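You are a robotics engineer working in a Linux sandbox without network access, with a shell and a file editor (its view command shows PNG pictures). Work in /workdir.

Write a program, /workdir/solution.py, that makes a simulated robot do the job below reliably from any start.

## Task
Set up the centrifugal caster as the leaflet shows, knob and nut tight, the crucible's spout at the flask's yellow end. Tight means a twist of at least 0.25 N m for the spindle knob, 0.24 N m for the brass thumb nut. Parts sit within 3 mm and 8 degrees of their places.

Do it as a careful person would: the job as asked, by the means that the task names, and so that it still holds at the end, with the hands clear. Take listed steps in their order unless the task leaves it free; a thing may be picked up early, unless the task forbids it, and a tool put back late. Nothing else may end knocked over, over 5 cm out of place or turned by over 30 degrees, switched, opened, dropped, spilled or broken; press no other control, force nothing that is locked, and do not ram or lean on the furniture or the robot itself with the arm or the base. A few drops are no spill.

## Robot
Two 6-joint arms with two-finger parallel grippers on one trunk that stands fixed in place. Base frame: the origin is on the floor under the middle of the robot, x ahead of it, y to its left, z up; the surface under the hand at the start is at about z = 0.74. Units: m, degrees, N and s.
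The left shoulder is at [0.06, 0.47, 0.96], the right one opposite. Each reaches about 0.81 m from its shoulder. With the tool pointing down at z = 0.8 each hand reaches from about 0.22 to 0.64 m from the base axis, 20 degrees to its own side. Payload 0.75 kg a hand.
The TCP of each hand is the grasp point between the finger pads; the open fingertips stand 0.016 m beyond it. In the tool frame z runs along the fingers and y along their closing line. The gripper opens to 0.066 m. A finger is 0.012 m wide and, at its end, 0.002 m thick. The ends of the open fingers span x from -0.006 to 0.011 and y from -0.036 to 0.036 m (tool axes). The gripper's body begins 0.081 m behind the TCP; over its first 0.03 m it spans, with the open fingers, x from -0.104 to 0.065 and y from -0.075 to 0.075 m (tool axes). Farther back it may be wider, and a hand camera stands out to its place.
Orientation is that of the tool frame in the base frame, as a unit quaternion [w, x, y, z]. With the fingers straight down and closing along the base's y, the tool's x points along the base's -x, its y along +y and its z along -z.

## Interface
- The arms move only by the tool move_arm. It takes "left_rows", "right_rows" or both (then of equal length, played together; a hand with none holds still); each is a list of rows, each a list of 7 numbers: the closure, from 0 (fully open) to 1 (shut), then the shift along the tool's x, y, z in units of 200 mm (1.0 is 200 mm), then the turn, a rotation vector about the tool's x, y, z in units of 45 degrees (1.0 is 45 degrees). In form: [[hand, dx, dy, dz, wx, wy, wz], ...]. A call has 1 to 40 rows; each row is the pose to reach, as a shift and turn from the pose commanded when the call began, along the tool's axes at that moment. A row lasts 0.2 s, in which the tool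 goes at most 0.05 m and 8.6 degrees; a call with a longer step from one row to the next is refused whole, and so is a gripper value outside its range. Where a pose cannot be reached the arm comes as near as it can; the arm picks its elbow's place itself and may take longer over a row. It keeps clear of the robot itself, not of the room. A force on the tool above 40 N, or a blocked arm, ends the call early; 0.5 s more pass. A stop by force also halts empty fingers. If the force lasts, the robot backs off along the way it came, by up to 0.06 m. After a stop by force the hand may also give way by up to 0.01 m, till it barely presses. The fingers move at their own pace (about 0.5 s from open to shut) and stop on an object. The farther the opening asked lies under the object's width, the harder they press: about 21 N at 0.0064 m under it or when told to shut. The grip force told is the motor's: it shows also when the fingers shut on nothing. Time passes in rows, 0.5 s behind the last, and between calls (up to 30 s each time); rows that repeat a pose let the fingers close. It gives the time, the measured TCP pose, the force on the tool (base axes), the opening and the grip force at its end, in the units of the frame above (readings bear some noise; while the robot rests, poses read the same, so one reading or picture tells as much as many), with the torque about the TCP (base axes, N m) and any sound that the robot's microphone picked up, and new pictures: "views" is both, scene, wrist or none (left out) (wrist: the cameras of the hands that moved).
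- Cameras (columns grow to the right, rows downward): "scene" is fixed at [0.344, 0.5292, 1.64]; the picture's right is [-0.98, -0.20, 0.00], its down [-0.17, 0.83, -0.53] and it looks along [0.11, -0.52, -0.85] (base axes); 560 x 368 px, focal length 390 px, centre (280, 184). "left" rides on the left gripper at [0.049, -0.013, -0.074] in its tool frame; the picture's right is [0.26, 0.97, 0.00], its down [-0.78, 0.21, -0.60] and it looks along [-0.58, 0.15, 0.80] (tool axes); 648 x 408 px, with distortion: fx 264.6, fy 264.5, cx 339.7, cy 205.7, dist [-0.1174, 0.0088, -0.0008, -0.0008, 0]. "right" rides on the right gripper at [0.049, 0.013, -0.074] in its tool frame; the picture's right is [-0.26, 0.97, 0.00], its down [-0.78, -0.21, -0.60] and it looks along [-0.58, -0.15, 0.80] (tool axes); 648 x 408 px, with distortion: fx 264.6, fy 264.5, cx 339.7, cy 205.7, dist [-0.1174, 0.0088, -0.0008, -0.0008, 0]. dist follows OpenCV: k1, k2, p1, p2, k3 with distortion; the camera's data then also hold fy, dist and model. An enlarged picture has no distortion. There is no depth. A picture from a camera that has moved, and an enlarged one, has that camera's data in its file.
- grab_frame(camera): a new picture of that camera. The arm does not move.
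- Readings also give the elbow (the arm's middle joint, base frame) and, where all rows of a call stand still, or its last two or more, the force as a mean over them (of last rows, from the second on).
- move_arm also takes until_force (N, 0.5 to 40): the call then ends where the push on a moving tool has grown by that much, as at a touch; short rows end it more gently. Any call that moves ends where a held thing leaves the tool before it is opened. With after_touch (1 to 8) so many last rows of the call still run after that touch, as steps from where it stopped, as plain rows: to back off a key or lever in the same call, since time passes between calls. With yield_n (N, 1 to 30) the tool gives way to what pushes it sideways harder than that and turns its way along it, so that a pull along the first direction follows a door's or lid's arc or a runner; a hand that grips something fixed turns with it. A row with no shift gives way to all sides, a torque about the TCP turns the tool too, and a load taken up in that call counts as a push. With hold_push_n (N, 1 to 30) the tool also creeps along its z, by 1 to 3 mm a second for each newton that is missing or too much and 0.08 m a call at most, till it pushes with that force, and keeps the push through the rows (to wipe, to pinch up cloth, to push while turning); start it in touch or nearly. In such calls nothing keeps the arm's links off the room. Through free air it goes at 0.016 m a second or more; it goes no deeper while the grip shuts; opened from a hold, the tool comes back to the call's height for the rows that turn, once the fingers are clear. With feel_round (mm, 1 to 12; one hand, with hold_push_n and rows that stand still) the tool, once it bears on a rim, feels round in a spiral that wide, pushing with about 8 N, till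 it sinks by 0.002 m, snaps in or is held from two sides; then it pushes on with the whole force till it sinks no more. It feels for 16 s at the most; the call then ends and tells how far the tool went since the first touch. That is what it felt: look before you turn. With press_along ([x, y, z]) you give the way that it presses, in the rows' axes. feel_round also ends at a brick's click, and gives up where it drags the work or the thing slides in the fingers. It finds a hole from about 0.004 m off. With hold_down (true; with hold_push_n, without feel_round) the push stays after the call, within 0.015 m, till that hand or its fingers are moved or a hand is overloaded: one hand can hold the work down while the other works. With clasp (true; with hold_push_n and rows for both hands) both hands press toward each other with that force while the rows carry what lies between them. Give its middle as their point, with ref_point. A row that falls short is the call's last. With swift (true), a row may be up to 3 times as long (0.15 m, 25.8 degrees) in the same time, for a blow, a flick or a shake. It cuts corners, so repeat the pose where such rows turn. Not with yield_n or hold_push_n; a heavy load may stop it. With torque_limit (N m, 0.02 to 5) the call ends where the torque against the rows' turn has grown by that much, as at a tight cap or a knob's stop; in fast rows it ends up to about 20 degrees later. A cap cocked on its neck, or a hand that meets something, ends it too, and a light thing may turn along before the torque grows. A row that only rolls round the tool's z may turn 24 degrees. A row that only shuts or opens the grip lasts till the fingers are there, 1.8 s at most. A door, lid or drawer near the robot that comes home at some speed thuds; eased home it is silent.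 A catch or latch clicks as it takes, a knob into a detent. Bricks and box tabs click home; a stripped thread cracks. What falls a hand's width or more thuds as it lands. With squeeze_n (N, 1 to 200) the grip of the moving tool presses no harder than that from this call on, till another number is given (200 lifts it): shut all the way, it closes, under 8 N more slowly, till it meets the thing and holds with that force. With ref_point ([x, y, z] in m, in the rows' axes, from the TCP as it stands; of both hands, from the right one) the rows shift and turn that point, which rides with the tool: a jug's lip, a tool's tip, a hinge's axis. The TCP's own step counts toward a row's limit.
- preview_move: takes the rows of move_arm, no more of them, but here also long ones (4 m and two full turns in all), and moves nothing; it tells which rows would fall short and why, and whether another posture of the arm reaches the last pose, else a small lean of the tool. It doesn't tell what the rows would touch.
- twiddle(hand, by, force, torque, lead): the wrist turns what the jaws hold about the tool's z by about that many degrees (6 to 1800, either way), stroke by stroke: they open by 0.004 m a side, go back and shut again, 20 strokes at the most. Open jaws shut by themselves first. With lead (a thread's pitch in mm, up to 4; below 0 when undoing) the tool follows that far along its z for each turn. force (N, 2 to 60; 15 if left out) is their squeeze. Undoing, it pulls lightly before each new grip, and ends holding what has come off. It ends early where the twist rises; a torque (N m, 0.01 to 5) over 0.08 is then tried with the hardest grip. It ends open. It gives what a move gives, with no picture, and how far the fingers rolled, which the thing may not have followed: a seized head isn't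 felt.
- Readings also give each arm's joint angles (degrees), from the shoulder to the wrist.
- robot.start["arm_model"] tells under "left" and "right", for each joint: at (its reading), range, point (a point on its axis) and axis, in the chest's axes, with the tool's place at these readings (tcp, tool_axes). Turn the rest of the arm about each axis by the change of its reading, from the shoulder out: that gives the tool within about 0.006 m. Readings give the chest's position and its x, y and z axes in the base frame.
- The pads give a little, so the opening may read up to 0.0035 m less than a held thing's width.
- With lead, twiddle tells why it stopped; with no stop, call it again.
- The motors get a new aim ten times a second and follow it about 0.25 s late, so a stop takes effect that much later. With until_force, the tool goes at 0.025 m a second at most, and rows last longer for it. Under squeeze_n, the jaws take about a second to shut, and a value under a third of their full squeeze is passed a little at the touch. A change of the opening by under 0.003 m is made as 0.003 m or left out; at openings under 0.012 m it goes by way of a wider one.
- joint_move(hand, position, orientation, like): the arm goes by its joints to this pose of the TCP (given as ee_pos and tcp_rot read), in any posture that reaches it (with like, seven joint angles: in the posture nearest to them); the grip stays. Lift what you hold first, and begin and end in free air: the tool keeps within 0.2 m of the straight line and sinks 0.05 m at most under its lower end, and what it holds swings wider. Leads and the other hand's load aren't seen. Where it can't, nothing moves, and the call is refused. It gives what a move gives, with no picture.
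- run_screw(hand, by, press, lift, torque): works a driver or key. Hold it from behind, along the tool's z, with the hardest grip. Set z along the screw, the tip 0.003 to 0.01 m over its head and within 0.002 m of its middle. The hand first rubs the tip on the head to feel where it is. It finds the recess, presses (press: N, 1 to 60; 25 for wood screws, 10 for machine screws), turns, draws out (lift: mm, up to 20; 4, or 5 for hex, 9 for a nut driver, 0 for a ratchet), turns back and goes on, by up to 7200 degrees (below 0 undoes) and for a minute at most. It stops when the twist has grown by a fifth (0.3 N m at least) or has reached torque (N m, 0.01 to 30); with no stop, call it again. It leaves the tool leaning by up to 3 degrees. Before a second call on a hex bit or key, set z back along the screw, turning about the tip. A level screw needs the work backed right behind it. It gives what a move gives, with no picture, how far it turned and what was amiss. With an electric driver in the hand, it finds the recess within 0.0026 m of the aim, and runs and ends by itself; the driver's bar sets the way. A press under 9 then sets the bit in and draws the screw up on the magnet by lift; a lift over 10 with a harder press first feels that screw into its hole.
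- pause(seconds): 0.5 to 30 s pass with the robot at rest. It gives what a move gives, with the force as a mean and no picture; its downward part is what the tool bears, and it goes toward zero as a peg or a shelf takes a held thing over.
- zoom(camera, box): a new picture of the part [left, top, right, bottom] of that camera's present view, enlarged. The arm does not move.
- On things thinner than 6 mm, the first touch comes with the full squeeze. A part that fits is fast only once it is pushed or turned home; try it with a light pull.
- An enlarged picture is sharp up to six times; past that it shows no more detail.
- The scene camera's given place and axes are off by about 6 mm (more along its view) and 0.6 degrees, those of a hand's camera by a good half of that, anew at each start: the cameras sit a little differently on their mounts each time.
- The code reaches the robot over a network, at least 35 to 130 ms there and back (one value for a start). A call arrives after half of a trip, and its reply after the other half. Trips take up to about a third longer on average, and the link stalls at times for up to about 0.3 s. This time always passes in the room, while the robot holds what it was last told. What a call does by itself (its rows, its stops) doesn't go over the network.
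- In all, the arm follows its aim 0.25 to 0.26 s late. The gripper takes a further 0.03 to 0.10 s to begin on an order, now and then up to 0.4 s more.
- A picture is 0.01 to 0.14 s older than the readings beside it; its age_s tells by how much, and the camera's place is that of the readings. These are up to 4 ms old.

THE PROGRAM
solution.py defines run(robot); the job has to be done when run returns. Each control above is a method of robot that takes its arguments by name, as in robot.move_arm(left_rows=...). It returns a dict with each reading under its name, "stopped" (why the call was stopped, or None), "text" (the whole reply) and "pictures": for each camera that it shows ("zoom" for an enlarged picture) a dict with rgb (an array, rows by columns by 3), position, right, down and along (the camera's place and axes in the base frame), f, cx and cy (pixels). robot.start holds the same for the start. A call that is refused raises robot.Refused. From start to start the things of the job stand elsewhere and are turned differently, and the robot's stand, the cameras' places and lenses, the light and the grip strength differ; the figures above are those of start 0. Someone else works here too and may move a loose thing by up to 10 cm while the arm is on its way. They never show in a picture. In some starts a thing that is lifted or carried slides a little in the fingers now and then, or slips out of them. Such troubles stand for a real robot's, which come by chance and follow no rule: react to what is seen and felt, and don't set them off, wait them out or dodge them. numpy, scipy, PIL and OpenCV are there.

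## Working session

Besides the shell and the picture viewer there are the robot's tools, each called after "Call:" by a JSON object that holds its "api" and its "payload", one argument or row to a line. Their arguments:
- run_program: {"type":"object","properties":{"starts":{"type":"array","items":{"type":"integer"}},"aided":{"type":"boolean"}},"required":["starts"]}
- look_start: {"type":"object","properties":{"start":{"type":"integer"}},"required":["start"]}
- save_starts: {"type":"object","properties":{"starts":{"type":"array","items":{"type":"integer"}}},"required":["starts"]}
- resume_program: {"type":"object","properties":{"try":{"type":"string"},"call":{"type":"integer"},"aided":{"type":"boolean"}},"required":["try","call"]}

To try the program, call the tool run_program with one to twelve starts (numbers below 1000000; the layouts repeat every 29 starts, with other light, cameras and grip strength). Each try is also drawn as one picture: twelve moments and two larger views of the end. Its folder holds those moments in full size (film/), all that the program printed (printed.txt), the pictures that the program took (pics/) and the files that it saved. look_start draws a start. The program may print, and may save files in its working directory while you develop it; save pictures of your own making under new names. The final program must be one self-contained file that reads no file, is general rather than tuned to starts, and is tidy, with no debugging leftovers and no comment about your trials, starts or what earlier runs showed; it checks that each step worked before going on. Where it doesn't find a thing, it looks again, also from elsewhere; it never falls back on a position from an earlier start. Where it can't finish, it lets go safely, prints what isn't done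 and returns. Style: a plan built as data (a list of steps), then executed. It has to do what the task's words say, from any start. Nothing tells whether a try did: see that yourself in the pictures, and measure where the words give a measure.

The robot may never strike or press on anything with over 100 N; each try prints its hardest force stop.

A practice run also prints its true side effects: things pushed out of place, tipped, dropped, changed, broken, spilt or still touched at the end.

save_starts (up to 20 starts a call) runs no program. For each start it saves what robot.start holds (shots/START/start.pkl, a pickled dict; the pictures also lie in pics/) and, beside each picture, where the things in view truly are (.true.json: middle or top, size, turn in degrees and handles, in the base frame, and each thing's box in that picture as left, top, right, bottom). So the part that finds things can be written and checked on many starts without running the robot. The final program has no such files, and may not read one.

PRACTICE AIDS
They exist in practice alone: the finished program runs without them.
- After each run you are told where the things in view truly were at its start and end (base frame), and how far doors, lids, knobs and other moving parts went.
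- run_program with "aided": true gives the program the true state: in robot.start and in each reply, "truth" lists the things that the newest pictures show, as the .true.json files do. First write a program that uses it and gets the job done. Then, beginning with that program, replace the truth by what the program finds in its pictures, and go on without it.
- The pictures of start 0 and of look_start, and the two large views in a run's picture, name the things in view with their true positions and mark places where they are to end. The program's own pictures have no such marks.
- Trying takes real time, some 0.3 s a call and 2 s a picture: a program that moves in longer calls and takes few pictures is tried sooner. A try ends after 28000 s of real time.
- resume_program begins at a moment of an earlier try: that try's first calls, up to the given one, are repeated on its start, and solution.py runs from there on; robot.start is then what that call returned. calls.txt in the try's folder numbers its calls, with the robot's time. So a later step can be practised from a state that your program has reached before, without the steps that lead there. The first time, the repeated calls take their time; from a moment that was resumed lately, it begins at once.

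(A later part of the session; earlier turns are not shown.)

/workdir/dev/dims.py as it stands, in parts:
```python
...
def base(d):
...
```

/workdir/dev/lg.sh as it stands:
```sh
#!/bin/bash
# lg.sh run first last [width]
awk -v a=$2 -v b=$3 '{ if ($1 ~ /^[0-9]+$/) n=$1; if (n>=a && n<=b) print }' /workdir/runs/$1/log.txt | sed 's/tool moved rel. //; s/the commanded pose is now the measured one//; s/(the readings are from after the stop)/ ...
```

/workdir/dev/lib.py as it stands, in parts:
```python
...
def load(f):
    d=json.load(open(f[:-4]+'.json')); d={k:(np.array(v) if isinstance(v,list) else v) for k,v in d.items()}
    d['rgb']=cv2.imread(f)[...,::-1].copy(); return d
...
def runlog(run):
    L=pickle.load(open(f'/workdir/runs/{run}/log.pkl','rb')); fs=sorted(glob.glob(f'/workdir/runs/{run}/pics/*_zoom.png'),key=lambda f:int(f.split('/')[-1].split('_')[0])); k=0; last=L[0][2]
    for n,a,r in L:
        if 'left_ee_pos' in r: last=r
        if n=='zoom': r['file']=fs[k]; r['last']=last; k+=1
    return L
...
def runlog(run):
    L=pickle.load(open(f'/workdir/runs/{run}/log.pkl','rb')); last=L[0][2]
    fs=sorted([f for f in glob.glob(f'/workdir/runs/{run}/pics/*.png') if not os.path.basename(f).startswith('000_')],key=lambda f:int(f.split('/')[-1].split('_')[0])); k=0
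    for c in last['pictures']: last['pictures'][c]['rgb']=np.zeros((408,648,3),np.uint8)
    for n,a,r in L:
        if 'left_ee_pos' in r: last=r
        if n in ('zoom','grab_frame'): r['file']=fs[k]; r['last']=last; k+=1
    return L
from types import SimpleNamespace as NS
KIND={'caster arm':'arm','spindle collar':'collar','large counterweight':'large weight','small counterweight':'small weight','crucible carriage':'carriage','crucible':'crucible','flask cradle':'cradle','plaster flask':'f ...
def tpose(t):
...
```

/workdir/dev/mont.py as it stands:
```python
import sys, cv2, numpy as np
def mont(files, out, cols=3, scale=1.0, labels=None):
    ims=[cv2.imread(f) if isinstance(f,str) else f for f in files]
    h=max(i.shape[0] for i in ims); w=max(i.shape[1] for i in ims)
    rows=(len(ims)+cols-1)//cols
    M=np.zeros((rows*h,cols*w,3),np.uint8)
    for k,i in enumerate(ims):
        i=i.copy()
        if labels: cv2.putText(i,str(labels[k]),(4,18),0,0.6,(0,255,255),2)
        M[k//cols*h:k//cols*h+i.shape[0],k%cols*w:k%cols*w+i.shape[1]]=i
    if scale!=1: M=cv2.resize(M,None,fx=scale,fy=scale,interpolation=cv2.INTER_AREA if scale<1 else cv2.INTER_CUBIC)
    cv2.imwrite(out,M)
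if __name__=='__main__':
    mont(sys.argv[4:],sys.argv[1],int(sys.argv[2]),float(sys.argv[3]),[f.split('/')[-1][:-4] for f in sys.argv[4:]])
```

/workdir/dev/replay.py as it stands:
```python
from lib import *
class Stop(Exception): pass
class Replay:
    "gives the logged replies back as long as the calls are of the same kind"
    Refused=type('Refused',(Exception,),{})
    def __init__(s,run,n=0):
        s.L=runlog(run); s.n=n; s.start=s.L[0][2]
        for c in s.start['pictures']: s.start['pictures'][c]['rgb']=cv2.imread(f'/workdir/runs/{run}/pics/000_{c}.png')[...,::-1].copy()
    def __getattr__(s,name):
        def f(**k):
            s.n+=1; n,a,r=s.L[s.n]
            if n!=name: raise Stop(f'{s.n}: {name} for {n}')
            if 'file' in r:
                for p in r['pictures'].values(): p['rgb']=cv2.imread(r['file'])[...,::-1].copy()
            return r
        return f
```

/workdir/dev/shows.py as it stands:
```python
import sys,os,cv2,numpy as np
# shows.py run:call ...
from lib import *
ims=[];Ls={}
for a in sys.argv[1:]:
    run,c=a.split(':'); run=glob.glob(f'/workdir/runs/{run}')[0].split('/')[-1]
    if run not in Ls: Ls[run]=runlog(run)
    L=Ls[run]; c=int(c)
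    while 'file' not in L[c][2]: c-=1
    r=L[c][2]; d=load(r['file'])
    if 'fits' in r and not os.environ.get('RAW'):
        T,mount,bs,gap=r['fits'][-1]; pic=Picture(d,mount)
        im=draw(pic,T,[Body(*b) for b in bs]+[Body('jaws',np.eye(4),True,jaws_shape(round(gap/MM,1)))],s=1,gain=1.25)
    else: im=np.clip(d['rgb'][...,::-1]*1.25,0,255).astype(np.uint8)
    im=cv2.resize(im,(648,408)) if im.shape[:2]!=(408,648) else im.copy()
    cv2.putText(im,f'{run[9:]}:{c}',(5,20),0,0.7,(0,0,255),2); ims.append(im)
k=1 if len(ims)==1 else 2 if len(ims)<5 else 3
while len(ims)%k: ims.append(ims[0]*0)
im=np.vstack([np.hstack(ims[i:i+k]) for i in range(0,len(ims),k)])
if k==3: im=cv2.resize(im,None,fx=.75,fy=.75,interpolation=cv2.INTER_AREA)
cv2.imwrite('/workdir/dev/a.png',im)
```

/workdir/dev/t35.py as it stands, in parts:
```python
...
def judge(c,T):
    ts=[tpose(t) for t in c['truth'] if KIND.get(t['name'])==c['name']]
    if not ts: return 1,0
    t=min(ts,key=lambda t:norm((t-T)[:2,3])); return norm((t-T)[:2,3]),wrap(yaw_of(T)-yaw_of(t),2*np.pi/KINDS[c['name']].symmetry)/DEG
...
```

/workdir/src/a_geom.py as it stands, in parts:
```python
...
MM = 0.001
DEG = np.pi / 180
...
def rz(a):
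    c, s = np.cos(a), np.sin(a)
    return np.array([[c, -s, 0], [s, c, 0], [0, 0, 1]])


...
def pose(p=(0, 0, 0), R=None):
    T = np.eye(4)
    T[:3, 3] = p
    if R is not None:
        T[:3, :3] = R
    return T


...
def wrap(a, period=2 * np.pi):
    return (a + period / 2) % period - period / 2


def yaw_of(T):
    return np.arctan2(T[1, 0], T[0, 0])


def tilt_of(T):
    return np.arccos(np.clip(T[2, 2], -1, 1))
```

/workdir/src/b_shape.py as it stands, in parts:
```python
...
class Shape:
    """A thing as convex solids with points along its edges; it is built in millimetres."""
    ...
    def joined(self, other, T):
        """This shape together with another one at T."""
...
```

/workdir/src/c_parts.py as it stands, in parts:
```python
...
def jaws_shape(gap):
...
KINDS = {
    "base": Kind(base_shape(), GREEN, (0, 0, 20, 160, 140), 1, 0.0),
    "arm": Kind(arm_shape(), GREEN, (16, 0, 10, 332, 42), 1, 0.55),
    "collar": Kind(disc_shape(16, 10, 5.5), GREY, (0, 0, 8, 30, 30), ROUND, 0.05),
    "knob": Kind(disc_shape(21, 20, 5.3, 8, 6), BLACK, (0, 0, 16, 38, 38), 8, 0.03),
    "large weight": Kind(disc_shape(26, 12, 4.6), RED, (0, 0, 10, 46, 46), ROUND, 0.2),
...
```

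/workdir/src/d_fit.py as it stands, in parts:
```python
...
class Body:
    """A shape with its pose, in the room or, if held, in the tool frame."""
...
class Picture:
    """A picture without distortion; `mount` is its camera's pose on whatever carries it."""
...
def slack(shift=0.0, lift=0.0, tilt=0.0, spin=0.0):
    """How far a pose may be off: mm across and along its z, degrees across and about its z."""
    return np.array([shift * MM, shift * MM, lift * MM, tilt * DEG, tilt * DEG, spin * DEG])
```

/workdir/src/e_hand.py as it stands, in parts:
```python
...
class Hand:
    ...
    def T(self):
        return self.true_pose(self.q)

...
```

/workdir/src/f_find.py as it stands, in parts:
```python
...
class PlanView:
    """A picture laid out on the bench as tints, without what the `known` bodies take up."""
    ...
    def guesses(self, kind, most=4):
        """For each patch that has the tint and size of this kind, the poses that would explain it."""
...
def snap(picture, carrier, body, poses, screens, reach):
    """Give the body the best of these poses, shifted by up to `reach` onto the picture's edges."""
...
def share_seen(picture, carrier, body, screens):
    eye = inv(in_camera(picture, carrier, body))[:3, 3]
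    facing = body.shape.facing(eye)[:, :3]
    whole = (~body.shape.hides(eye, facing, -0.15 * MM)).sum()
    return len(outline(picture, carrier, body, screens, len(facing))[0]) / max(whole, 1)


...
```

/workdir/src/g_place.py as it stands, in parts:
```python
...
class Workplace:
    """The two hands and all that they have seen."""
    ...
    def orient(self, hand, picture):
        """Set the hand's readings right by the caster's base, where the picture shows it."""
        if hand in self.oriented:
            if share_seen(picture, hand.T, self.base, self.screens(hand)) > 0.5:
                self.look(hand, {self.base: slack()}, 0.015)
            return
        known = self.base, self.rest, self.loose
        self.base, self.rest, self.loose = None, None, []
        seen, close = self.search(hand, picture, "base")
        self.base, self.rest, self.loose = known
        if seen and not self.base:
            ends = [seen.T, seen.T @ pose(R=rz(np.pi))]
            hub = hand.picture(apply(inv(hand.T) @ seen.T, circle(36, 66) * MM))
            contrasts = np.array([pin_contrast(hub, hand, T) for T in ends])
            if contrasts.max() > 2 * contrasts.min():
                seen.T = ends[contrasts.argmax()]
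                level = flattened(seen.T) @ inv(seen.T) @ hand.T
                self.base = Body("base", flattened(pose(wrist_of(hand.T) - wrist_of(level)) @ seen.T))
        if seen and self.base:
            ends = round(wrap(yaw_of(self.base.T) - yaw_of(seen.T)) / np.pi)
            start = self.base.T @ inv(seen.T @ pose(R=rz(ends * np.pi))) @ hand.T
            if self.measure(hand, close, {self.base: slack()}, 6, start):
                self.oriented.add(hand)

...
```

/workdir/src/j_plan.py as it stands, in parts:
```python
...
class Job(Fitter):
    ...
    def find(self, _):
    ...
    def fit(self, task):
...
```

View /workdir/dev/a.png

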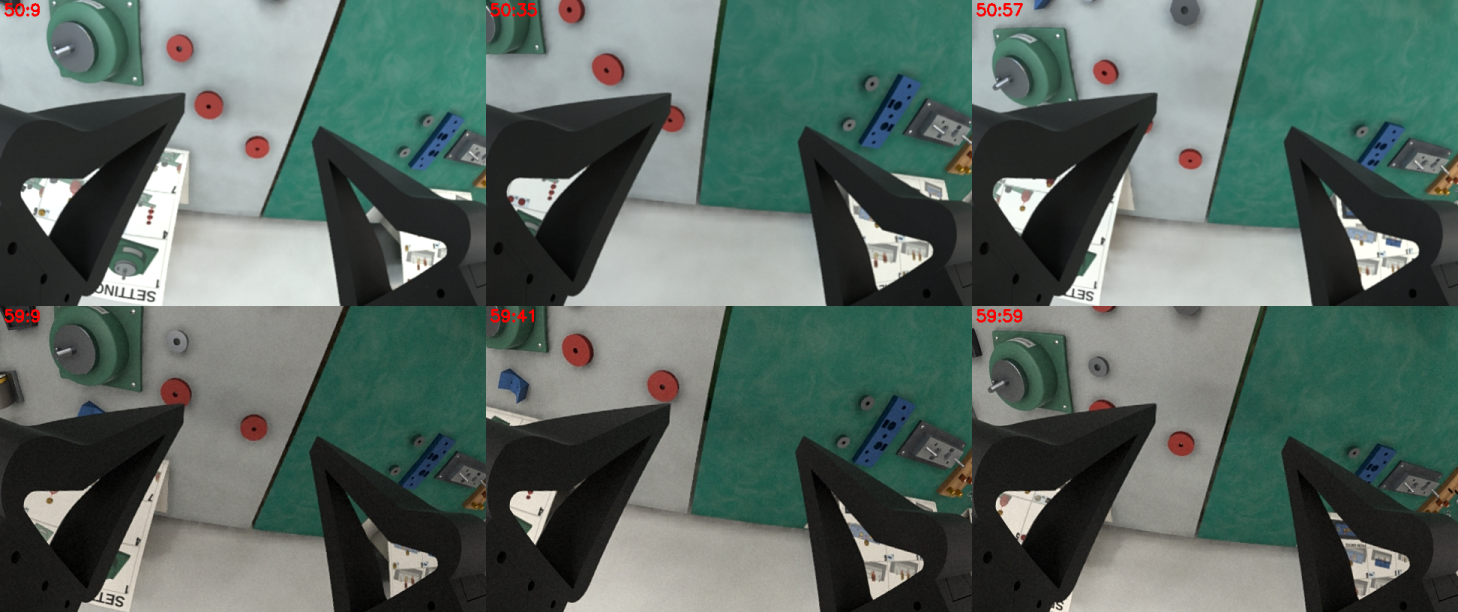

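```bash
cd /workdir/dev; cat tr.py; cat > t41.py <<'E'
from replay import *
import lib
run=sys.argv[1]
R=Replay(run); P=Job(R)
old=lib.Workplace.search
def search(self,hand,picture,name):
    if name=='large weight':
        screens, kind = self.screens(hand), KINDS[name]
        view = PlanView(picture, hand.T, [body for body in screens if body is not self.rest])
        print('call',R.n,hand.side,hand.T[:3,3].round(2),'base',self.base.T[:3,3].round(3),'bench',view.bench)
        for poses in view.guesses(kind, 8):
            body = Body(name, poses[0]); sc=snap(picture, hand.T, body, poses, screens, 0.01)
            print('    ',body.T[:2,3].round(3),round(sc,2),round(share_seen(picture,hand.T,body,screens),2))
    r=old(self,hand,picture,name)
    if name=='large weight': print('   ->',r[0] and (r[0].T[:3,3].round(3),r[0].support))
    return r
lib.Workplace.search=search
try: P.find(None)
except (Stop,Trouble) as e: print(e)
E
python3 t41.py 026_start50 | head -50
```

```text
import json,glob,numpy as np
def truth(i):
    out=[]
    for s in (i,i+29):
        for f in sorted(glob.glob(f'/workdir/shots/{s}/pics/*.true.json')):
            for t in json.load(open(f))['things']:
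                if not any(o['name']==t['name'] and np.linalg.norm(np.subtract(o['centre'],t['centre']))<0.01 for o in out): out.append(t)
    return out
call 19 right [ 0.36 -0.11  1.02] base [ 0.507 -0.1    0.74 ] bench [ 5.0269 -0.0045 -0.0065]
     [ 0.387 -0.056] 0.27 0.78
   -> None
call 19 right [ 0.36 -0.11  1.02] base [ 0.507 -0.1    0.74 ] bench [ 5.0269 -0.0045 -0.0065]
     [ 0.387 -0.056] 0.27 0.78
   -> None
call 26 right [ 0.22 -0.12  1.02] base [ 0.507 -0.1    0.74 ] bench [ 5.0574 -0.0062 -0.008 ]
   -> None
call 26 right [ 0.22 -0.12  1.02] base [ 0.507 -0.1    0.74 ] bench [ 5.0574 -0.0062 -0.008 ]
   -> None
call 30 right [ 0.47 -0.15  1.02] base [ 0.507 -0.1    0.74 ] bench [ 5.0247 -0.0053 -0.0063]
     [0.505 0.045] 0.41 1.0
     [0.595 0.095] 0.86 0.57
     [ 0.378 -0.39 ] 0.43 0.25
     [ 0.371 -0.41 ] 0.25 0.27
   -> None
call 30 right [ 0.47 -0.15  1.02] base [ 0.507 -0.1    0.74 ] bench [ 5.0247 -0.0053 -0.0063]
     [0.505 0.045] 0.41 1.0
     [0.595 0.095] 0.86 0.57
     [ 0.378 -0.39 ] 0.43 0.25
     [ 0.371 -0.41 ] 0.25 0.27
   -> None
call 43 right [ 0.52 -0.3   1.02] base [ 0.507 -0.1    0.74 ] bench [ 4.9609 -0.0065 -0.0066]
     [0.597 0.098] 0.82 0.44
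   -> None
call 43 right [ 0.52 -0.3   1.02] base [ 0.507 -0.1    0.74 ] bench [ 4.9609 -0.0065 -0.0066]
     [0.597 0.098] 0.82 0.44
   -> None
call 45 right [ 0.36 -0.32  1.02] base [ 0.507 -0.1    0.74 ] bench [ 5.0861 -0.0065 -0.0083]
     [ 0.386 -0.391] 0.67 0.14
     [ 0.482 -0.508] 0.65 0.0
   -> None
call 45 right [ 0.36 -0.32  1.02] base [ 0.507 -0.1    0.74 ] bench [ 5.0861 -0.0065 -0.0083]
     [ 0.386 -0.391] 0.67 0.14
     [ 0.482 -0.508] 0.65 0.0
   -> None
call 48 right [ 0.22 -0.33  1.02] base [ 0.507 -0.1    0.74 ] bench [ 5.0654 -0.0073 -0.0098]
     [ 0.297 -0.231] 0.5 0.75
     [ 0.543 -0.412] 0.67 0.17
   -> None
call 49 right [ 0.22 -0.33  1.02] base [ 0.507 -0.1    0.74 ] bench [ 5.065  -0.0073 -0.0098]
     [ 0.297 -0.231] 0.49 0.75
     [ 0.298 -0.034] 0.54 0.83
     [ 0.298 -0.125] 0.48 0.82
     [ 0.542 -0.412] 0.7 0.27
     [ 0.298 -0.09 ] 0.51 0.82
   -> None
call 67 right [ 0.29 -0.02  1.02] base [ 0.507 -0.1    0.74 ] bench [ 5.0712 -0.0054 -0.0066]
     [0.596 0.097] 0.79 1.0
     [0.503 0.05 ] 0.45 0.67
```

```bash
cd /workdir/dev; cat > t41.py <<'E'
from replay import *
import lib
oc=lib.Workplace.confirm
def confirm(self,hand,picture,body,screens,bench):
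    r=oc(self,hand,picture,body,screens,bench)
    if body.name=='base': print('  ',R.n,hand.side,'confirm',r,round(body.support,2),body.T[:3,3].round(3),round(tilt_of(body.T)/DEG,1))
    return r
lib.Workplace.confirm=confirm
om=lib.Workplace.measure
def measure(self,hand,picture,free,*a):
    new=hand not in self.oriented
    r=om(self,hand,picture,free,*a); b=next(iter(free))
    if new or not r: print('  ',R.n,hand.side,'measure',r,round(b.support,2),b.seen)
    return r
lib.Workplace.measure=measure
op=lib.pin_contrast
def pc(*a):
    r=op(*a); print('   contrast',round(r,3)); return r
lib.pin_contrast=pc
for run in sys.argv[1:]:
    print(run); R=Replay(run); P=Job(R)
    try: P.find(None)
    except (Stop,Trouble) as e: print(e)
    print([(h.side,h.mount is not h.told_mount,h in P.oriented) for h in P.hands])
E
python3 t41.py 026_start50 026_start59| head -50
```

```text
026_start50
   10 left confirm True 0.66 [ 0.505 -0.104  0.753] 3.5
   contrast 0.017
   contrast 0.019
   16 right confirm True 0.84 [ 0.499 -0.091  0.738] 1.4
   contrast 0.167
   contrast 0.014
   17 right measure True 0.84 457
not to be seen: large weight
[('left', True, False), ('right', True, True)]
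026_start59
   14 right confirm True 0.81 [ 0.508 -0.1    0.743] 1.3
   contrast 0.171
   contrast 0.012
   15 right measure True 0.82 448
not to be seen: large weight
[('left', True, False), ('right', True, True)]
```

```bash
cd /workdir/dev; RAW=1 python3 shows.py 026_start50:5 026_start50:10 026_start50:11 026_start50:55 026_start50:7 026_start59:57; cat >> t41.py <<'E'
E
cat > t42.py <<'E'
from replay import *
import lib
old=lib.Workplace.search
def search(self,hand,picture,name):
    if name=='base':
        screens, kind = self.screens(hand), KINDS[name]
        view = PlanView(picture, hand.T, [body for body in screens if body is not self.rest])
        s=f'call {R.n} {hand.side} {hand.T[:2,3].round(2)}'
        for poses in view.guesses(kind, 8):
            body = Body(name, poses[0]); sc=snap(picture, hand.T, body, poses, screens, 0.01)
            if abs(body.T[1,3])<.2: s+=f' | {poses[0][:2,3].round(3)}>{body.T[:2,3].round(3)} {sc:.2f} {share_seen(picture,hand.T,body,screens):.2f}'
        print(s)
    return old(self,hand,picture,name)
lib.Workplace.search=search
for run in sys.argv[1:]:
    R=Replay(run); P=Job(R)
    try: P.find(None)
    except (Stop,Trouble) as e: print(e)
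E
python3 t42.py 026_start50 026_start59
```

```text
call 5 left [0.36 0.1 ] | [ 0.497 -0.094]>[ 0.506 -0.099] 0.45 0.27
call 7 left [0.22 0.12] | [ 0.328 -0.001]>[ 0.326 -0.007] 0.17 0.52
call 9 left [0.47 0.15] | [ 0.498 -0.089]>[ 0.508 -0.098] 0.38 0.84
call 15 right [ 0.36 -0.1 ] | [ 0.494 -0.09 ]>[ 0.497 -0.091] 0.58 0.98 | [ 0.244 -0.158]>[ 0.237 -0.167] 0.23 0.24 | [ 0.485 -0.005]>[0.49  0.003] 0.13 0.54
call 35 left [0.52 0.3 ]
call 37 left [0.36 0.32]
call 39 left [0.22 0.33]
call 55 left [0.29 0.02] | [ 0.49  -0.077]>[ 0.493 -0.088] 0.49 0.58 | [ 0.243 -0.174]>[ 0.248 -0.183] 0.13 0.34 | [ 0.233 -0.018]>[ 0.241 -0.018] 0.12 0.66 | [ 0.327 -0.016]>[ 0.335 -0.023] 0.09 0.95
call 57 left [0.42 0.23] | [ 0.519 -0.084]>[ 0.529 -0.092] 0.18 0.76
call 59 left [0.29 0.22] | [ 0.25  -0.009]>[ 0.253 -0.019] 0.14 0.32
call 61 left [0.56 0.42]
call 63 left [0.42 0.45]
not to be seen: large weight
call 5 left [0.36 0.1 ] | [ 0.485 -0.11 ]>[ 0.493 -0.108] 0.25 0.40
call 7 left [0.22 0.12] | [ 0.377 -0.14 ]>[ 0.376 -0.144] 0.25 0.38
call 9 left [0.47 0.15] | [ 0.498 -0.091]>[ 0.505 -0.098] 0.25 0.85
call 13 right [ 0.36 -0.1 ] | [ 0.501 -0.099]>[ 0.507 -0.1  ] 0.51 0.95 | [ 0.294 -0.134]>[ 0.302 -0.133] 0.06 0.71 | [ 0.402 -0.125]>[ 0.397 -0.114] 0.06 1.00 | [ 0.497 -0.014]>[ 0.5   -0.007] 0.13 0.46
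call 41 left [0.52 0.3 ]
call 43 left [0.36 0.32]
call 45 left [0.22 0.33]
call 57 left [0.29 0.02] | [ 0.478 -0.096]>[ 0.489 -0.105] 0.35 0.38
call 59 left [0.42 0.23] | [ 0.511 -0.093]>[ 0.516 -0.104] 0.23 0.89
call 61 left [0.29 0.22] | [ 0.495 -0.113]>[ 0.504 -0.117] 0.55 0.21
call 63 left [0.56 0.42]
call 65 left [0.42 0.45]
not to be seen: large weight
```

View /workdir/dev/a.png

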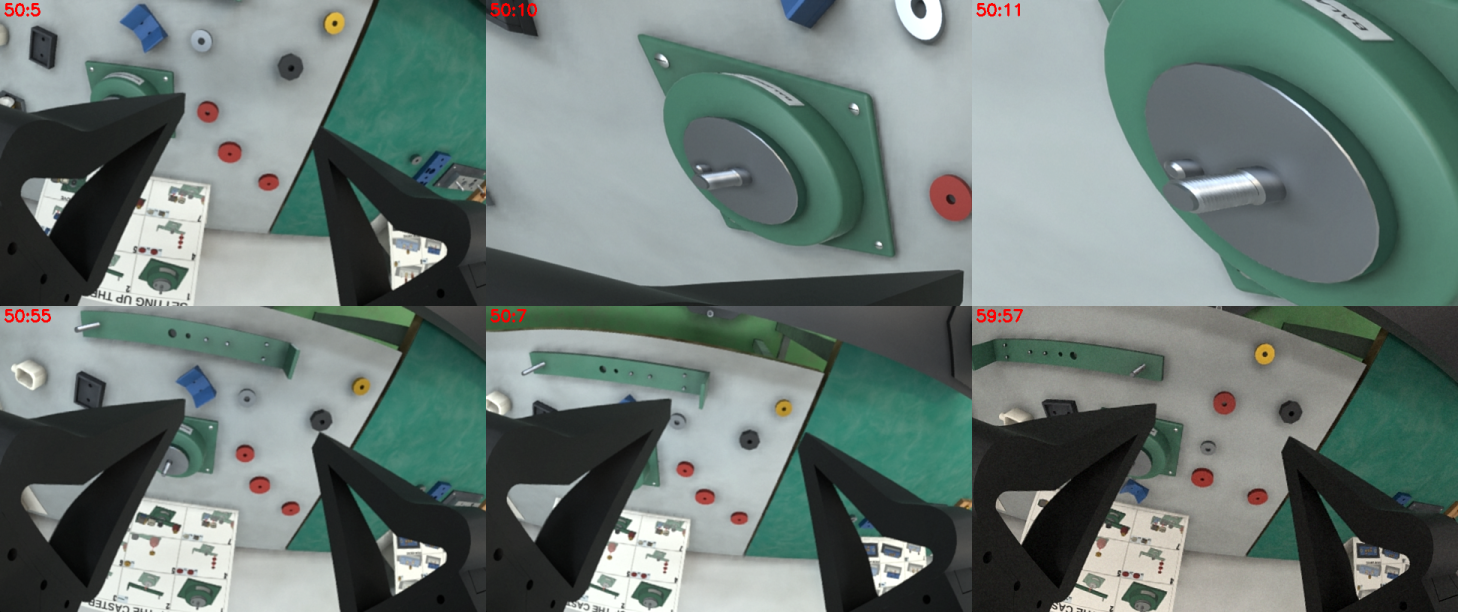

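```bash
cd /workdir/dev; cat t35.py; cat > t43.py <<'E'
from t35 import *
from scipy.spatial import cKDTree
def marks(name):
    kind=KINDS[name]; s=Shape().joined(kind.shape,np.eye(4)); mid=np.array([kind.patch[0]*(name!='flask'),0,0])*MM
    if name=='crucible': mid[0]=0.6*MM
    p=s.edges[:,:3]; s.edges=s.edges[cKDTree(p).query((p-mid)*(-1,-1,1)+mid)[0]>2*MM]; return s,pose(mid)@pose(R=rz(np.pi))@pose(-mid)
for name in sys.argv[1:]:
  M,F=marks(name); print(name,len(M.edges),len(KINDS[name].shape.edges)); out=[]
  for c in C:
    if c['name']!=name or name!='base' and judge(c,c['T'])[0]>0.03: continue
    pic=Picture(load(c['file']),c['mount']); scr=[Body(*s) for s in c['scr']]; H=c['H']; b=Body(name,c['T']); res=[]
    for T in (c['T'],c['T']@F):
        b.T=T
        for reach in (14,7): fit([pic],H,slack(),{b:slack(8,8,3,4)},scr,reach)
        m=Body(name,b.T,shape=M); fit([pic],H,slack(),{m:slack(.5,.5,0,0)},scr,4)
        a=judge(c,b.T)[1] if name!='base' else wrap(yaw_of(b.T)+np.pi/2)/DEG
        res.append((abs(a),b.support,m.support,m.seen))
    res.sort()
    if max(r[1] for r in res)>0.55: out.append((res[0][2]-res[1][2],'%s:%d '%(c['run'][9:],c['c'])+' '.join('%.2f|%.2f/%d'%r[1:] for r in res)))
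  print(len(out)); print(*[o[1] for o in sorted(out)[:12]],sep='\n')
E
python3 t43.py crucible base flask
```

```text
from lib import *
C=pickle.load(open('conf1.pkl','rb'))+pickle.load(open('conf2.pkl','rb'))
def judge(c,T):
    ts=[tpose(t) for t in c['truth'] if KIND.get(t['name'])==c['name']]
    if not ts: return 1,0
    t=min(ts,key=lambda t:norm((t-T)[:2,3])); return norm((t-T)[:2,3]),wrap(yaw_of(T)-yaw_of(t),2*np.pi/KINDS[c['name']].symmetry)/DEG
if __name__=='__main__':
  ims=[]
  for c in C:
    d,a=judge(c,c['T'])
    if c['name']=='arm' or c['name']!='base' and ((d<0.04)!=c['ok'] or c['ok'] and abs(a)>25):
        print(c['run'],c['c'],c['name'],c['ok'],'sup %.2f d %.0f a %.0f'%(c['sup'],d*1e3,a),'z %.0f tilt %.0f'%(c['T'][2,3]*1e3,tilt_of(c['T'])/DEG))
        if c['name']=='arm' and c['ok'] and abs(a)>20 or c['name']=='large weight':
            pic=Picture(load(c['file']),c['mount']); ims.append(cv2.resize(draw(pic,c['H'],[Body(c['name'],c['T'])],[Body(*s) for s in c['scr']],s=1,gain=1.1),(648,408)))
  ims=ims[:6]
  while len(ims)%3: ims.append(ims[0]*0)
  cv2.imwrite('a.png',cv2.resize(np.vstack([np.hstack(ims[i:i+3]) for i in range(0,len(ims),3)]),None,fx=.8,fy=.8))
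crucible 304 1402
13
45:31 0.74|0.56/32 0.68|0.09/32
42:51 0.81|0.62/26 0.70|0.07/46
58:36 0.84|0.74/46 0.71|0.14/28
19:25 0.73|0.81/27 0.74|0.12/24
57:19 0.68|0.89/28 0.69|0.20/46
48:28 0.75|0.97/30 0.68|0.27/30
68:11 0.82|0.96/46 0.76|0.24/17
61:48 0.75|0.87/31 0.69|0.15/48
55:34 0.80|0.93/27 0.71|0.17/46
40:29 0.81|0.93/46 0.72|0.17/30
50:21 0.77|0.88/25 0.64|0.09/46
66:51 0.82|1.00/30 0.72|0.15/46
base 208 4316
41
40:24 0.51|0.11/55 0.60|0.67/15
58:6 0.74|0.00/0 0.69|0.27/56
55:6 0.69|0.21/58 0.71|0.31/39
61:6 0.90|0.00/0 0.85|0.09/57
19:10 0.79|0.00/0 0.73|0.06/54
48:10 0.77|0.00/0 0.73|0.05/55
19:6 0.85|0.00/0 0.79|0.04/56
50:10 0.67|0.05/56 0.65|0.05/58
19:32 0.61|0.34/56 0.63|0.12/56
42:34 0.76|0.59/56 0.72|0.28/58
45:6 0.56|0.35/57 0.59|0.03/58
2:10 0.75|0.52/56 0.75|0.16/56
flask 0 2496
14
19:24 0.82|0.00/0 0.69|0.00/0
2:14 0.86|0.00/0 0.78|0.00/0
40:28 0.95|0.00/0 0.77|0.00/0
42:11 0.89|0.00/0 0.73|0.00/0
45:39 0.88|0.00/0 0.70|0.00/0
48:24 0.80|0.00/0 0.66|0.00/0
50:31 0.84|0.00/0 0.78|0.00/0
55:33 0.75|0.00/0 0.64|0.00/0
57:8 0.85|0.00/0 0.73|0.00/0
58:35 0.70|0.00/0 0.63|0.00/0
61:68 0.82|0.00/0 0.61|0.00/0
66:37 0.81|0.00/0 0.67|0.00/0
```

```bash
cd /workdir/dev; cat > t44.py <<'E'
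from lib import *
from scipy.spatial import cKDTree
import collections,re
def marks(name):
    kind=KINDS[name]; s=Shape().joined(kind.shape,np.eye(4)); mid=np.array([{'arm':16,'crucible':.6,'flask':0}[name],0,0])*MM
    p=np.c_[s.edges[:,:3]-mid,abs(s.edges[:,3:6])*5*MM]; s.edges=s.edges[cKDTree(p).query(p*(-1,-1,1,1,1,1))[0]>2*MM]; return s
M={n:marks(n) for n in ('arm','crucible','flask')}; print({k:len(v.edges) for k,v in M.items()})
out=collections.defaultdict(list)
for d in sorted(glob.glob('/workdir/runs/026_*')):
    run=d.split('/')[-1]; L=runlog(run); on=False
    for l in open(d+'/log.txt'):
        if 'DONE fit arm' in l: on=True
        m=re.match(r'  (\d+) [lr] pic\d+ (arm|crucible|flask) ok=(\w+) sup (\S+)/',l)
        if not m or m[2]=='arm' and on: continue
        r=L[int(m[1])][2]; T,mount,bs,gap=r['fits'][-1]; pic=Picture(load(r['file']),mount); b=Body(m[2],bs[0][1],shape=M[m[2]])
        fit([pic],T,slack(),{b:slack(.5,.5)},[Body('jaws',np.eye(4),True,jaws_shape(round(gap/MM,1)))],4)
        out[m[2]].append((round(float(b.support),2),b.seen,float(m[4]),m[3][0],run[9:]+':'+m[1]))
for k,v in out.items(): print(k,len(v),*sorted(v)[:22]); print('  whole',sorted(x[2] for x in v)[:20])
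E
python3 t44.py | tr -d "'"
```

```text
{arm: 1755, crucible: 346, flask: 192}
arm 73 (0.15, 319, 0.34, F, 40:54) (0.26, 313, 0.39, F, 68:148) (0.28, 313, 0.41, F, 68:154) (0.29, 331, 0.37, F, 68:152) (0.29, 332, 0.33, F, 68:147) (0.32, 311, 0.41, F, 68:156) (0.32, 332, 0.38, F, 68:149) (0.35, 283, 0.54, F, 45:82) (0.36, 332, 0.4, F, 68:150) (0.37, 312, 0.37, F, 68:155) (0.37, 316, 0.36, F, 68:153) (0.39, 331, 0.36, F, 68:151) (0.47, 226, 0.66, T, 61:116) (0.51, 283, 0.58, F, 59:185) (0.55, 282, 0.61, F, 59:228) (0.56, 282, 0.61, F, 59:203) (0.57, 282, 0.58, F, 59:244) (0.57, 282, 0.6, F, 59:236) (0.57, 282, 0.63, F, 59:220) (0.58, 282, 0.6, F, 59:194) (0.59, 282, 0.59, F, 59:212) (0.64, 283, 0.77, T, 45:120)
  whole [0.33, 0.34, 0.36, 0.36, 0.37, 0.37, 0.38, 0.39, 0.4, 0.41, 0.41, 0.54, 0.58, 0.58, 0.59, 0.6, 0.6, 0.61, 0.61, 0.63]
crucible 77 (0.04, 27, 0.67, T, 57:757) (0.04, 28, 0.68, T, 57:811) (0.07, 27, 0.67, T, 57:770) (0.07, 27, 0.68, T, 57:723) (0.07, 27, 0.7, T, 57:678) (0.11, 27, 0.67, T, 57:804) (0.15, 26, 0.56, T, 57:806) (0.19, 26, 0.52, F, 57:772) (0.21, 28, 0.68, T, 57:689) (0.23, 22, 0.58, T, 57:762) (0.24, 25, 0.57, T, 57:682) (0.25, 20, 0.53, F, 57:725) (0.27, 26, 0.55, T, 57:759) (0.27, 26, 0.55, T, 57:813) (0.31, 26, 0.56, T, 57:680) (0.33, 18, 0.54, F, 57:691) (0.55, 20, 0.74, T, 45:627) (0.87, 31, 0.73, T, 61:775) (0.87, 31, 0.77, T, 66:651) (0.88, 32, 0.74, T, 66:667) (0.88, 32, 0.75, T, 66:659) (0.88, 32, 0.75, T, 66:681)
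  whole [0.52, 0.53, 0.54, 0.55, 0.55, 0.56, 0.56, 0.57, 0.58, 0.67, 0.67, 0.67, 0.68, 0.68, 0.68, 0.7, 0.7, 0.7, 0.7, 0.7]
flask 12 (0.81, 80, 0.64, T, 42:708) (0.95, 80, 0.84, T, 42:677) (0.96, 68, 0.92, T, 55:44) (0.96, 76, 0.93, T, 55:42) (0.97, 72, 0.92, T, 42:679) (0.97, 76, 0.77, T, 45:669) (0.98, 84, 0.82, T, 42:675) (0.99, 77, 0.92, T, 55:40) (0.99, 80, 0.78, T, 45:667) (0.99, 80, 0.85, T, 45:693) (1.0, 76, 0.94, T, 55:55) (1.0, 84, 0.89, T, 45:665)
  whole [0.64, 0.77, 0.78, 0.82, 0.84, 0.85, 0.89, 0.92, 0.92, 0.92, 0.93, 0.94]
```

```bash
cd /workdir/dev; python3 shows.py 026_start59:185 026_start61:116 026_start45:82 026_start45:627; ./lg.sh 026_start59 179 185 | cut -c1-120
```

```text
  179 l grip 42 F(1.3 -1.2 -0.1) M[0.11, 0.1, -0.02] gap 41.6/0.0
  180 l follow 4 to (381.6 -27.5 789.4) miss (-0.2 0.2 1.7)(-0.1 -0.1 0.0) F(-1.3 1.9 -0.2) M[0.06, -0.02, -0.01] gap 41
  181 l pic97 collar ok=True sup 0.85/114 (-0.1 -0.3 -0.3)(0.0 0.0 0.0)
== DONE make room for arm: call 181 t=263.7
TAKE arm r cost 1.4 w40 lean 8 cant 0 slant 0 at (331.6 -212.6 740.0) to (500.2 -107.1 802.0)
  182 r grip 54 F(0.7 0.0 -1.0) M[0.01, -0.09, -0.03] gap 54.5/0.0
  183 l follow 21 to (280.0 420.0 1060.0) miss (-1.2 0.7 0.7)(-0.0 -0.4 -0.2) F(-0.8 1.7 -2.0) M[-0.02, 0.06, -0.02] gap
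  184 r follow 20 to (330.5 -234.5 817.1) miss (-1.4 -2.0 -0.7)(-0.1 0.2 -0.4) F(0.4 0.5 -0.4) M[-0.11, 0.17, 0.04] gap 
  185 r pic98 arm ok=False sup 0.58/483 (-0.0 0.0 0.0)(0.0 0.0 0.0)
fit the arm: the arm is not where it was
== RECOVER: call 185 t=276.4
```

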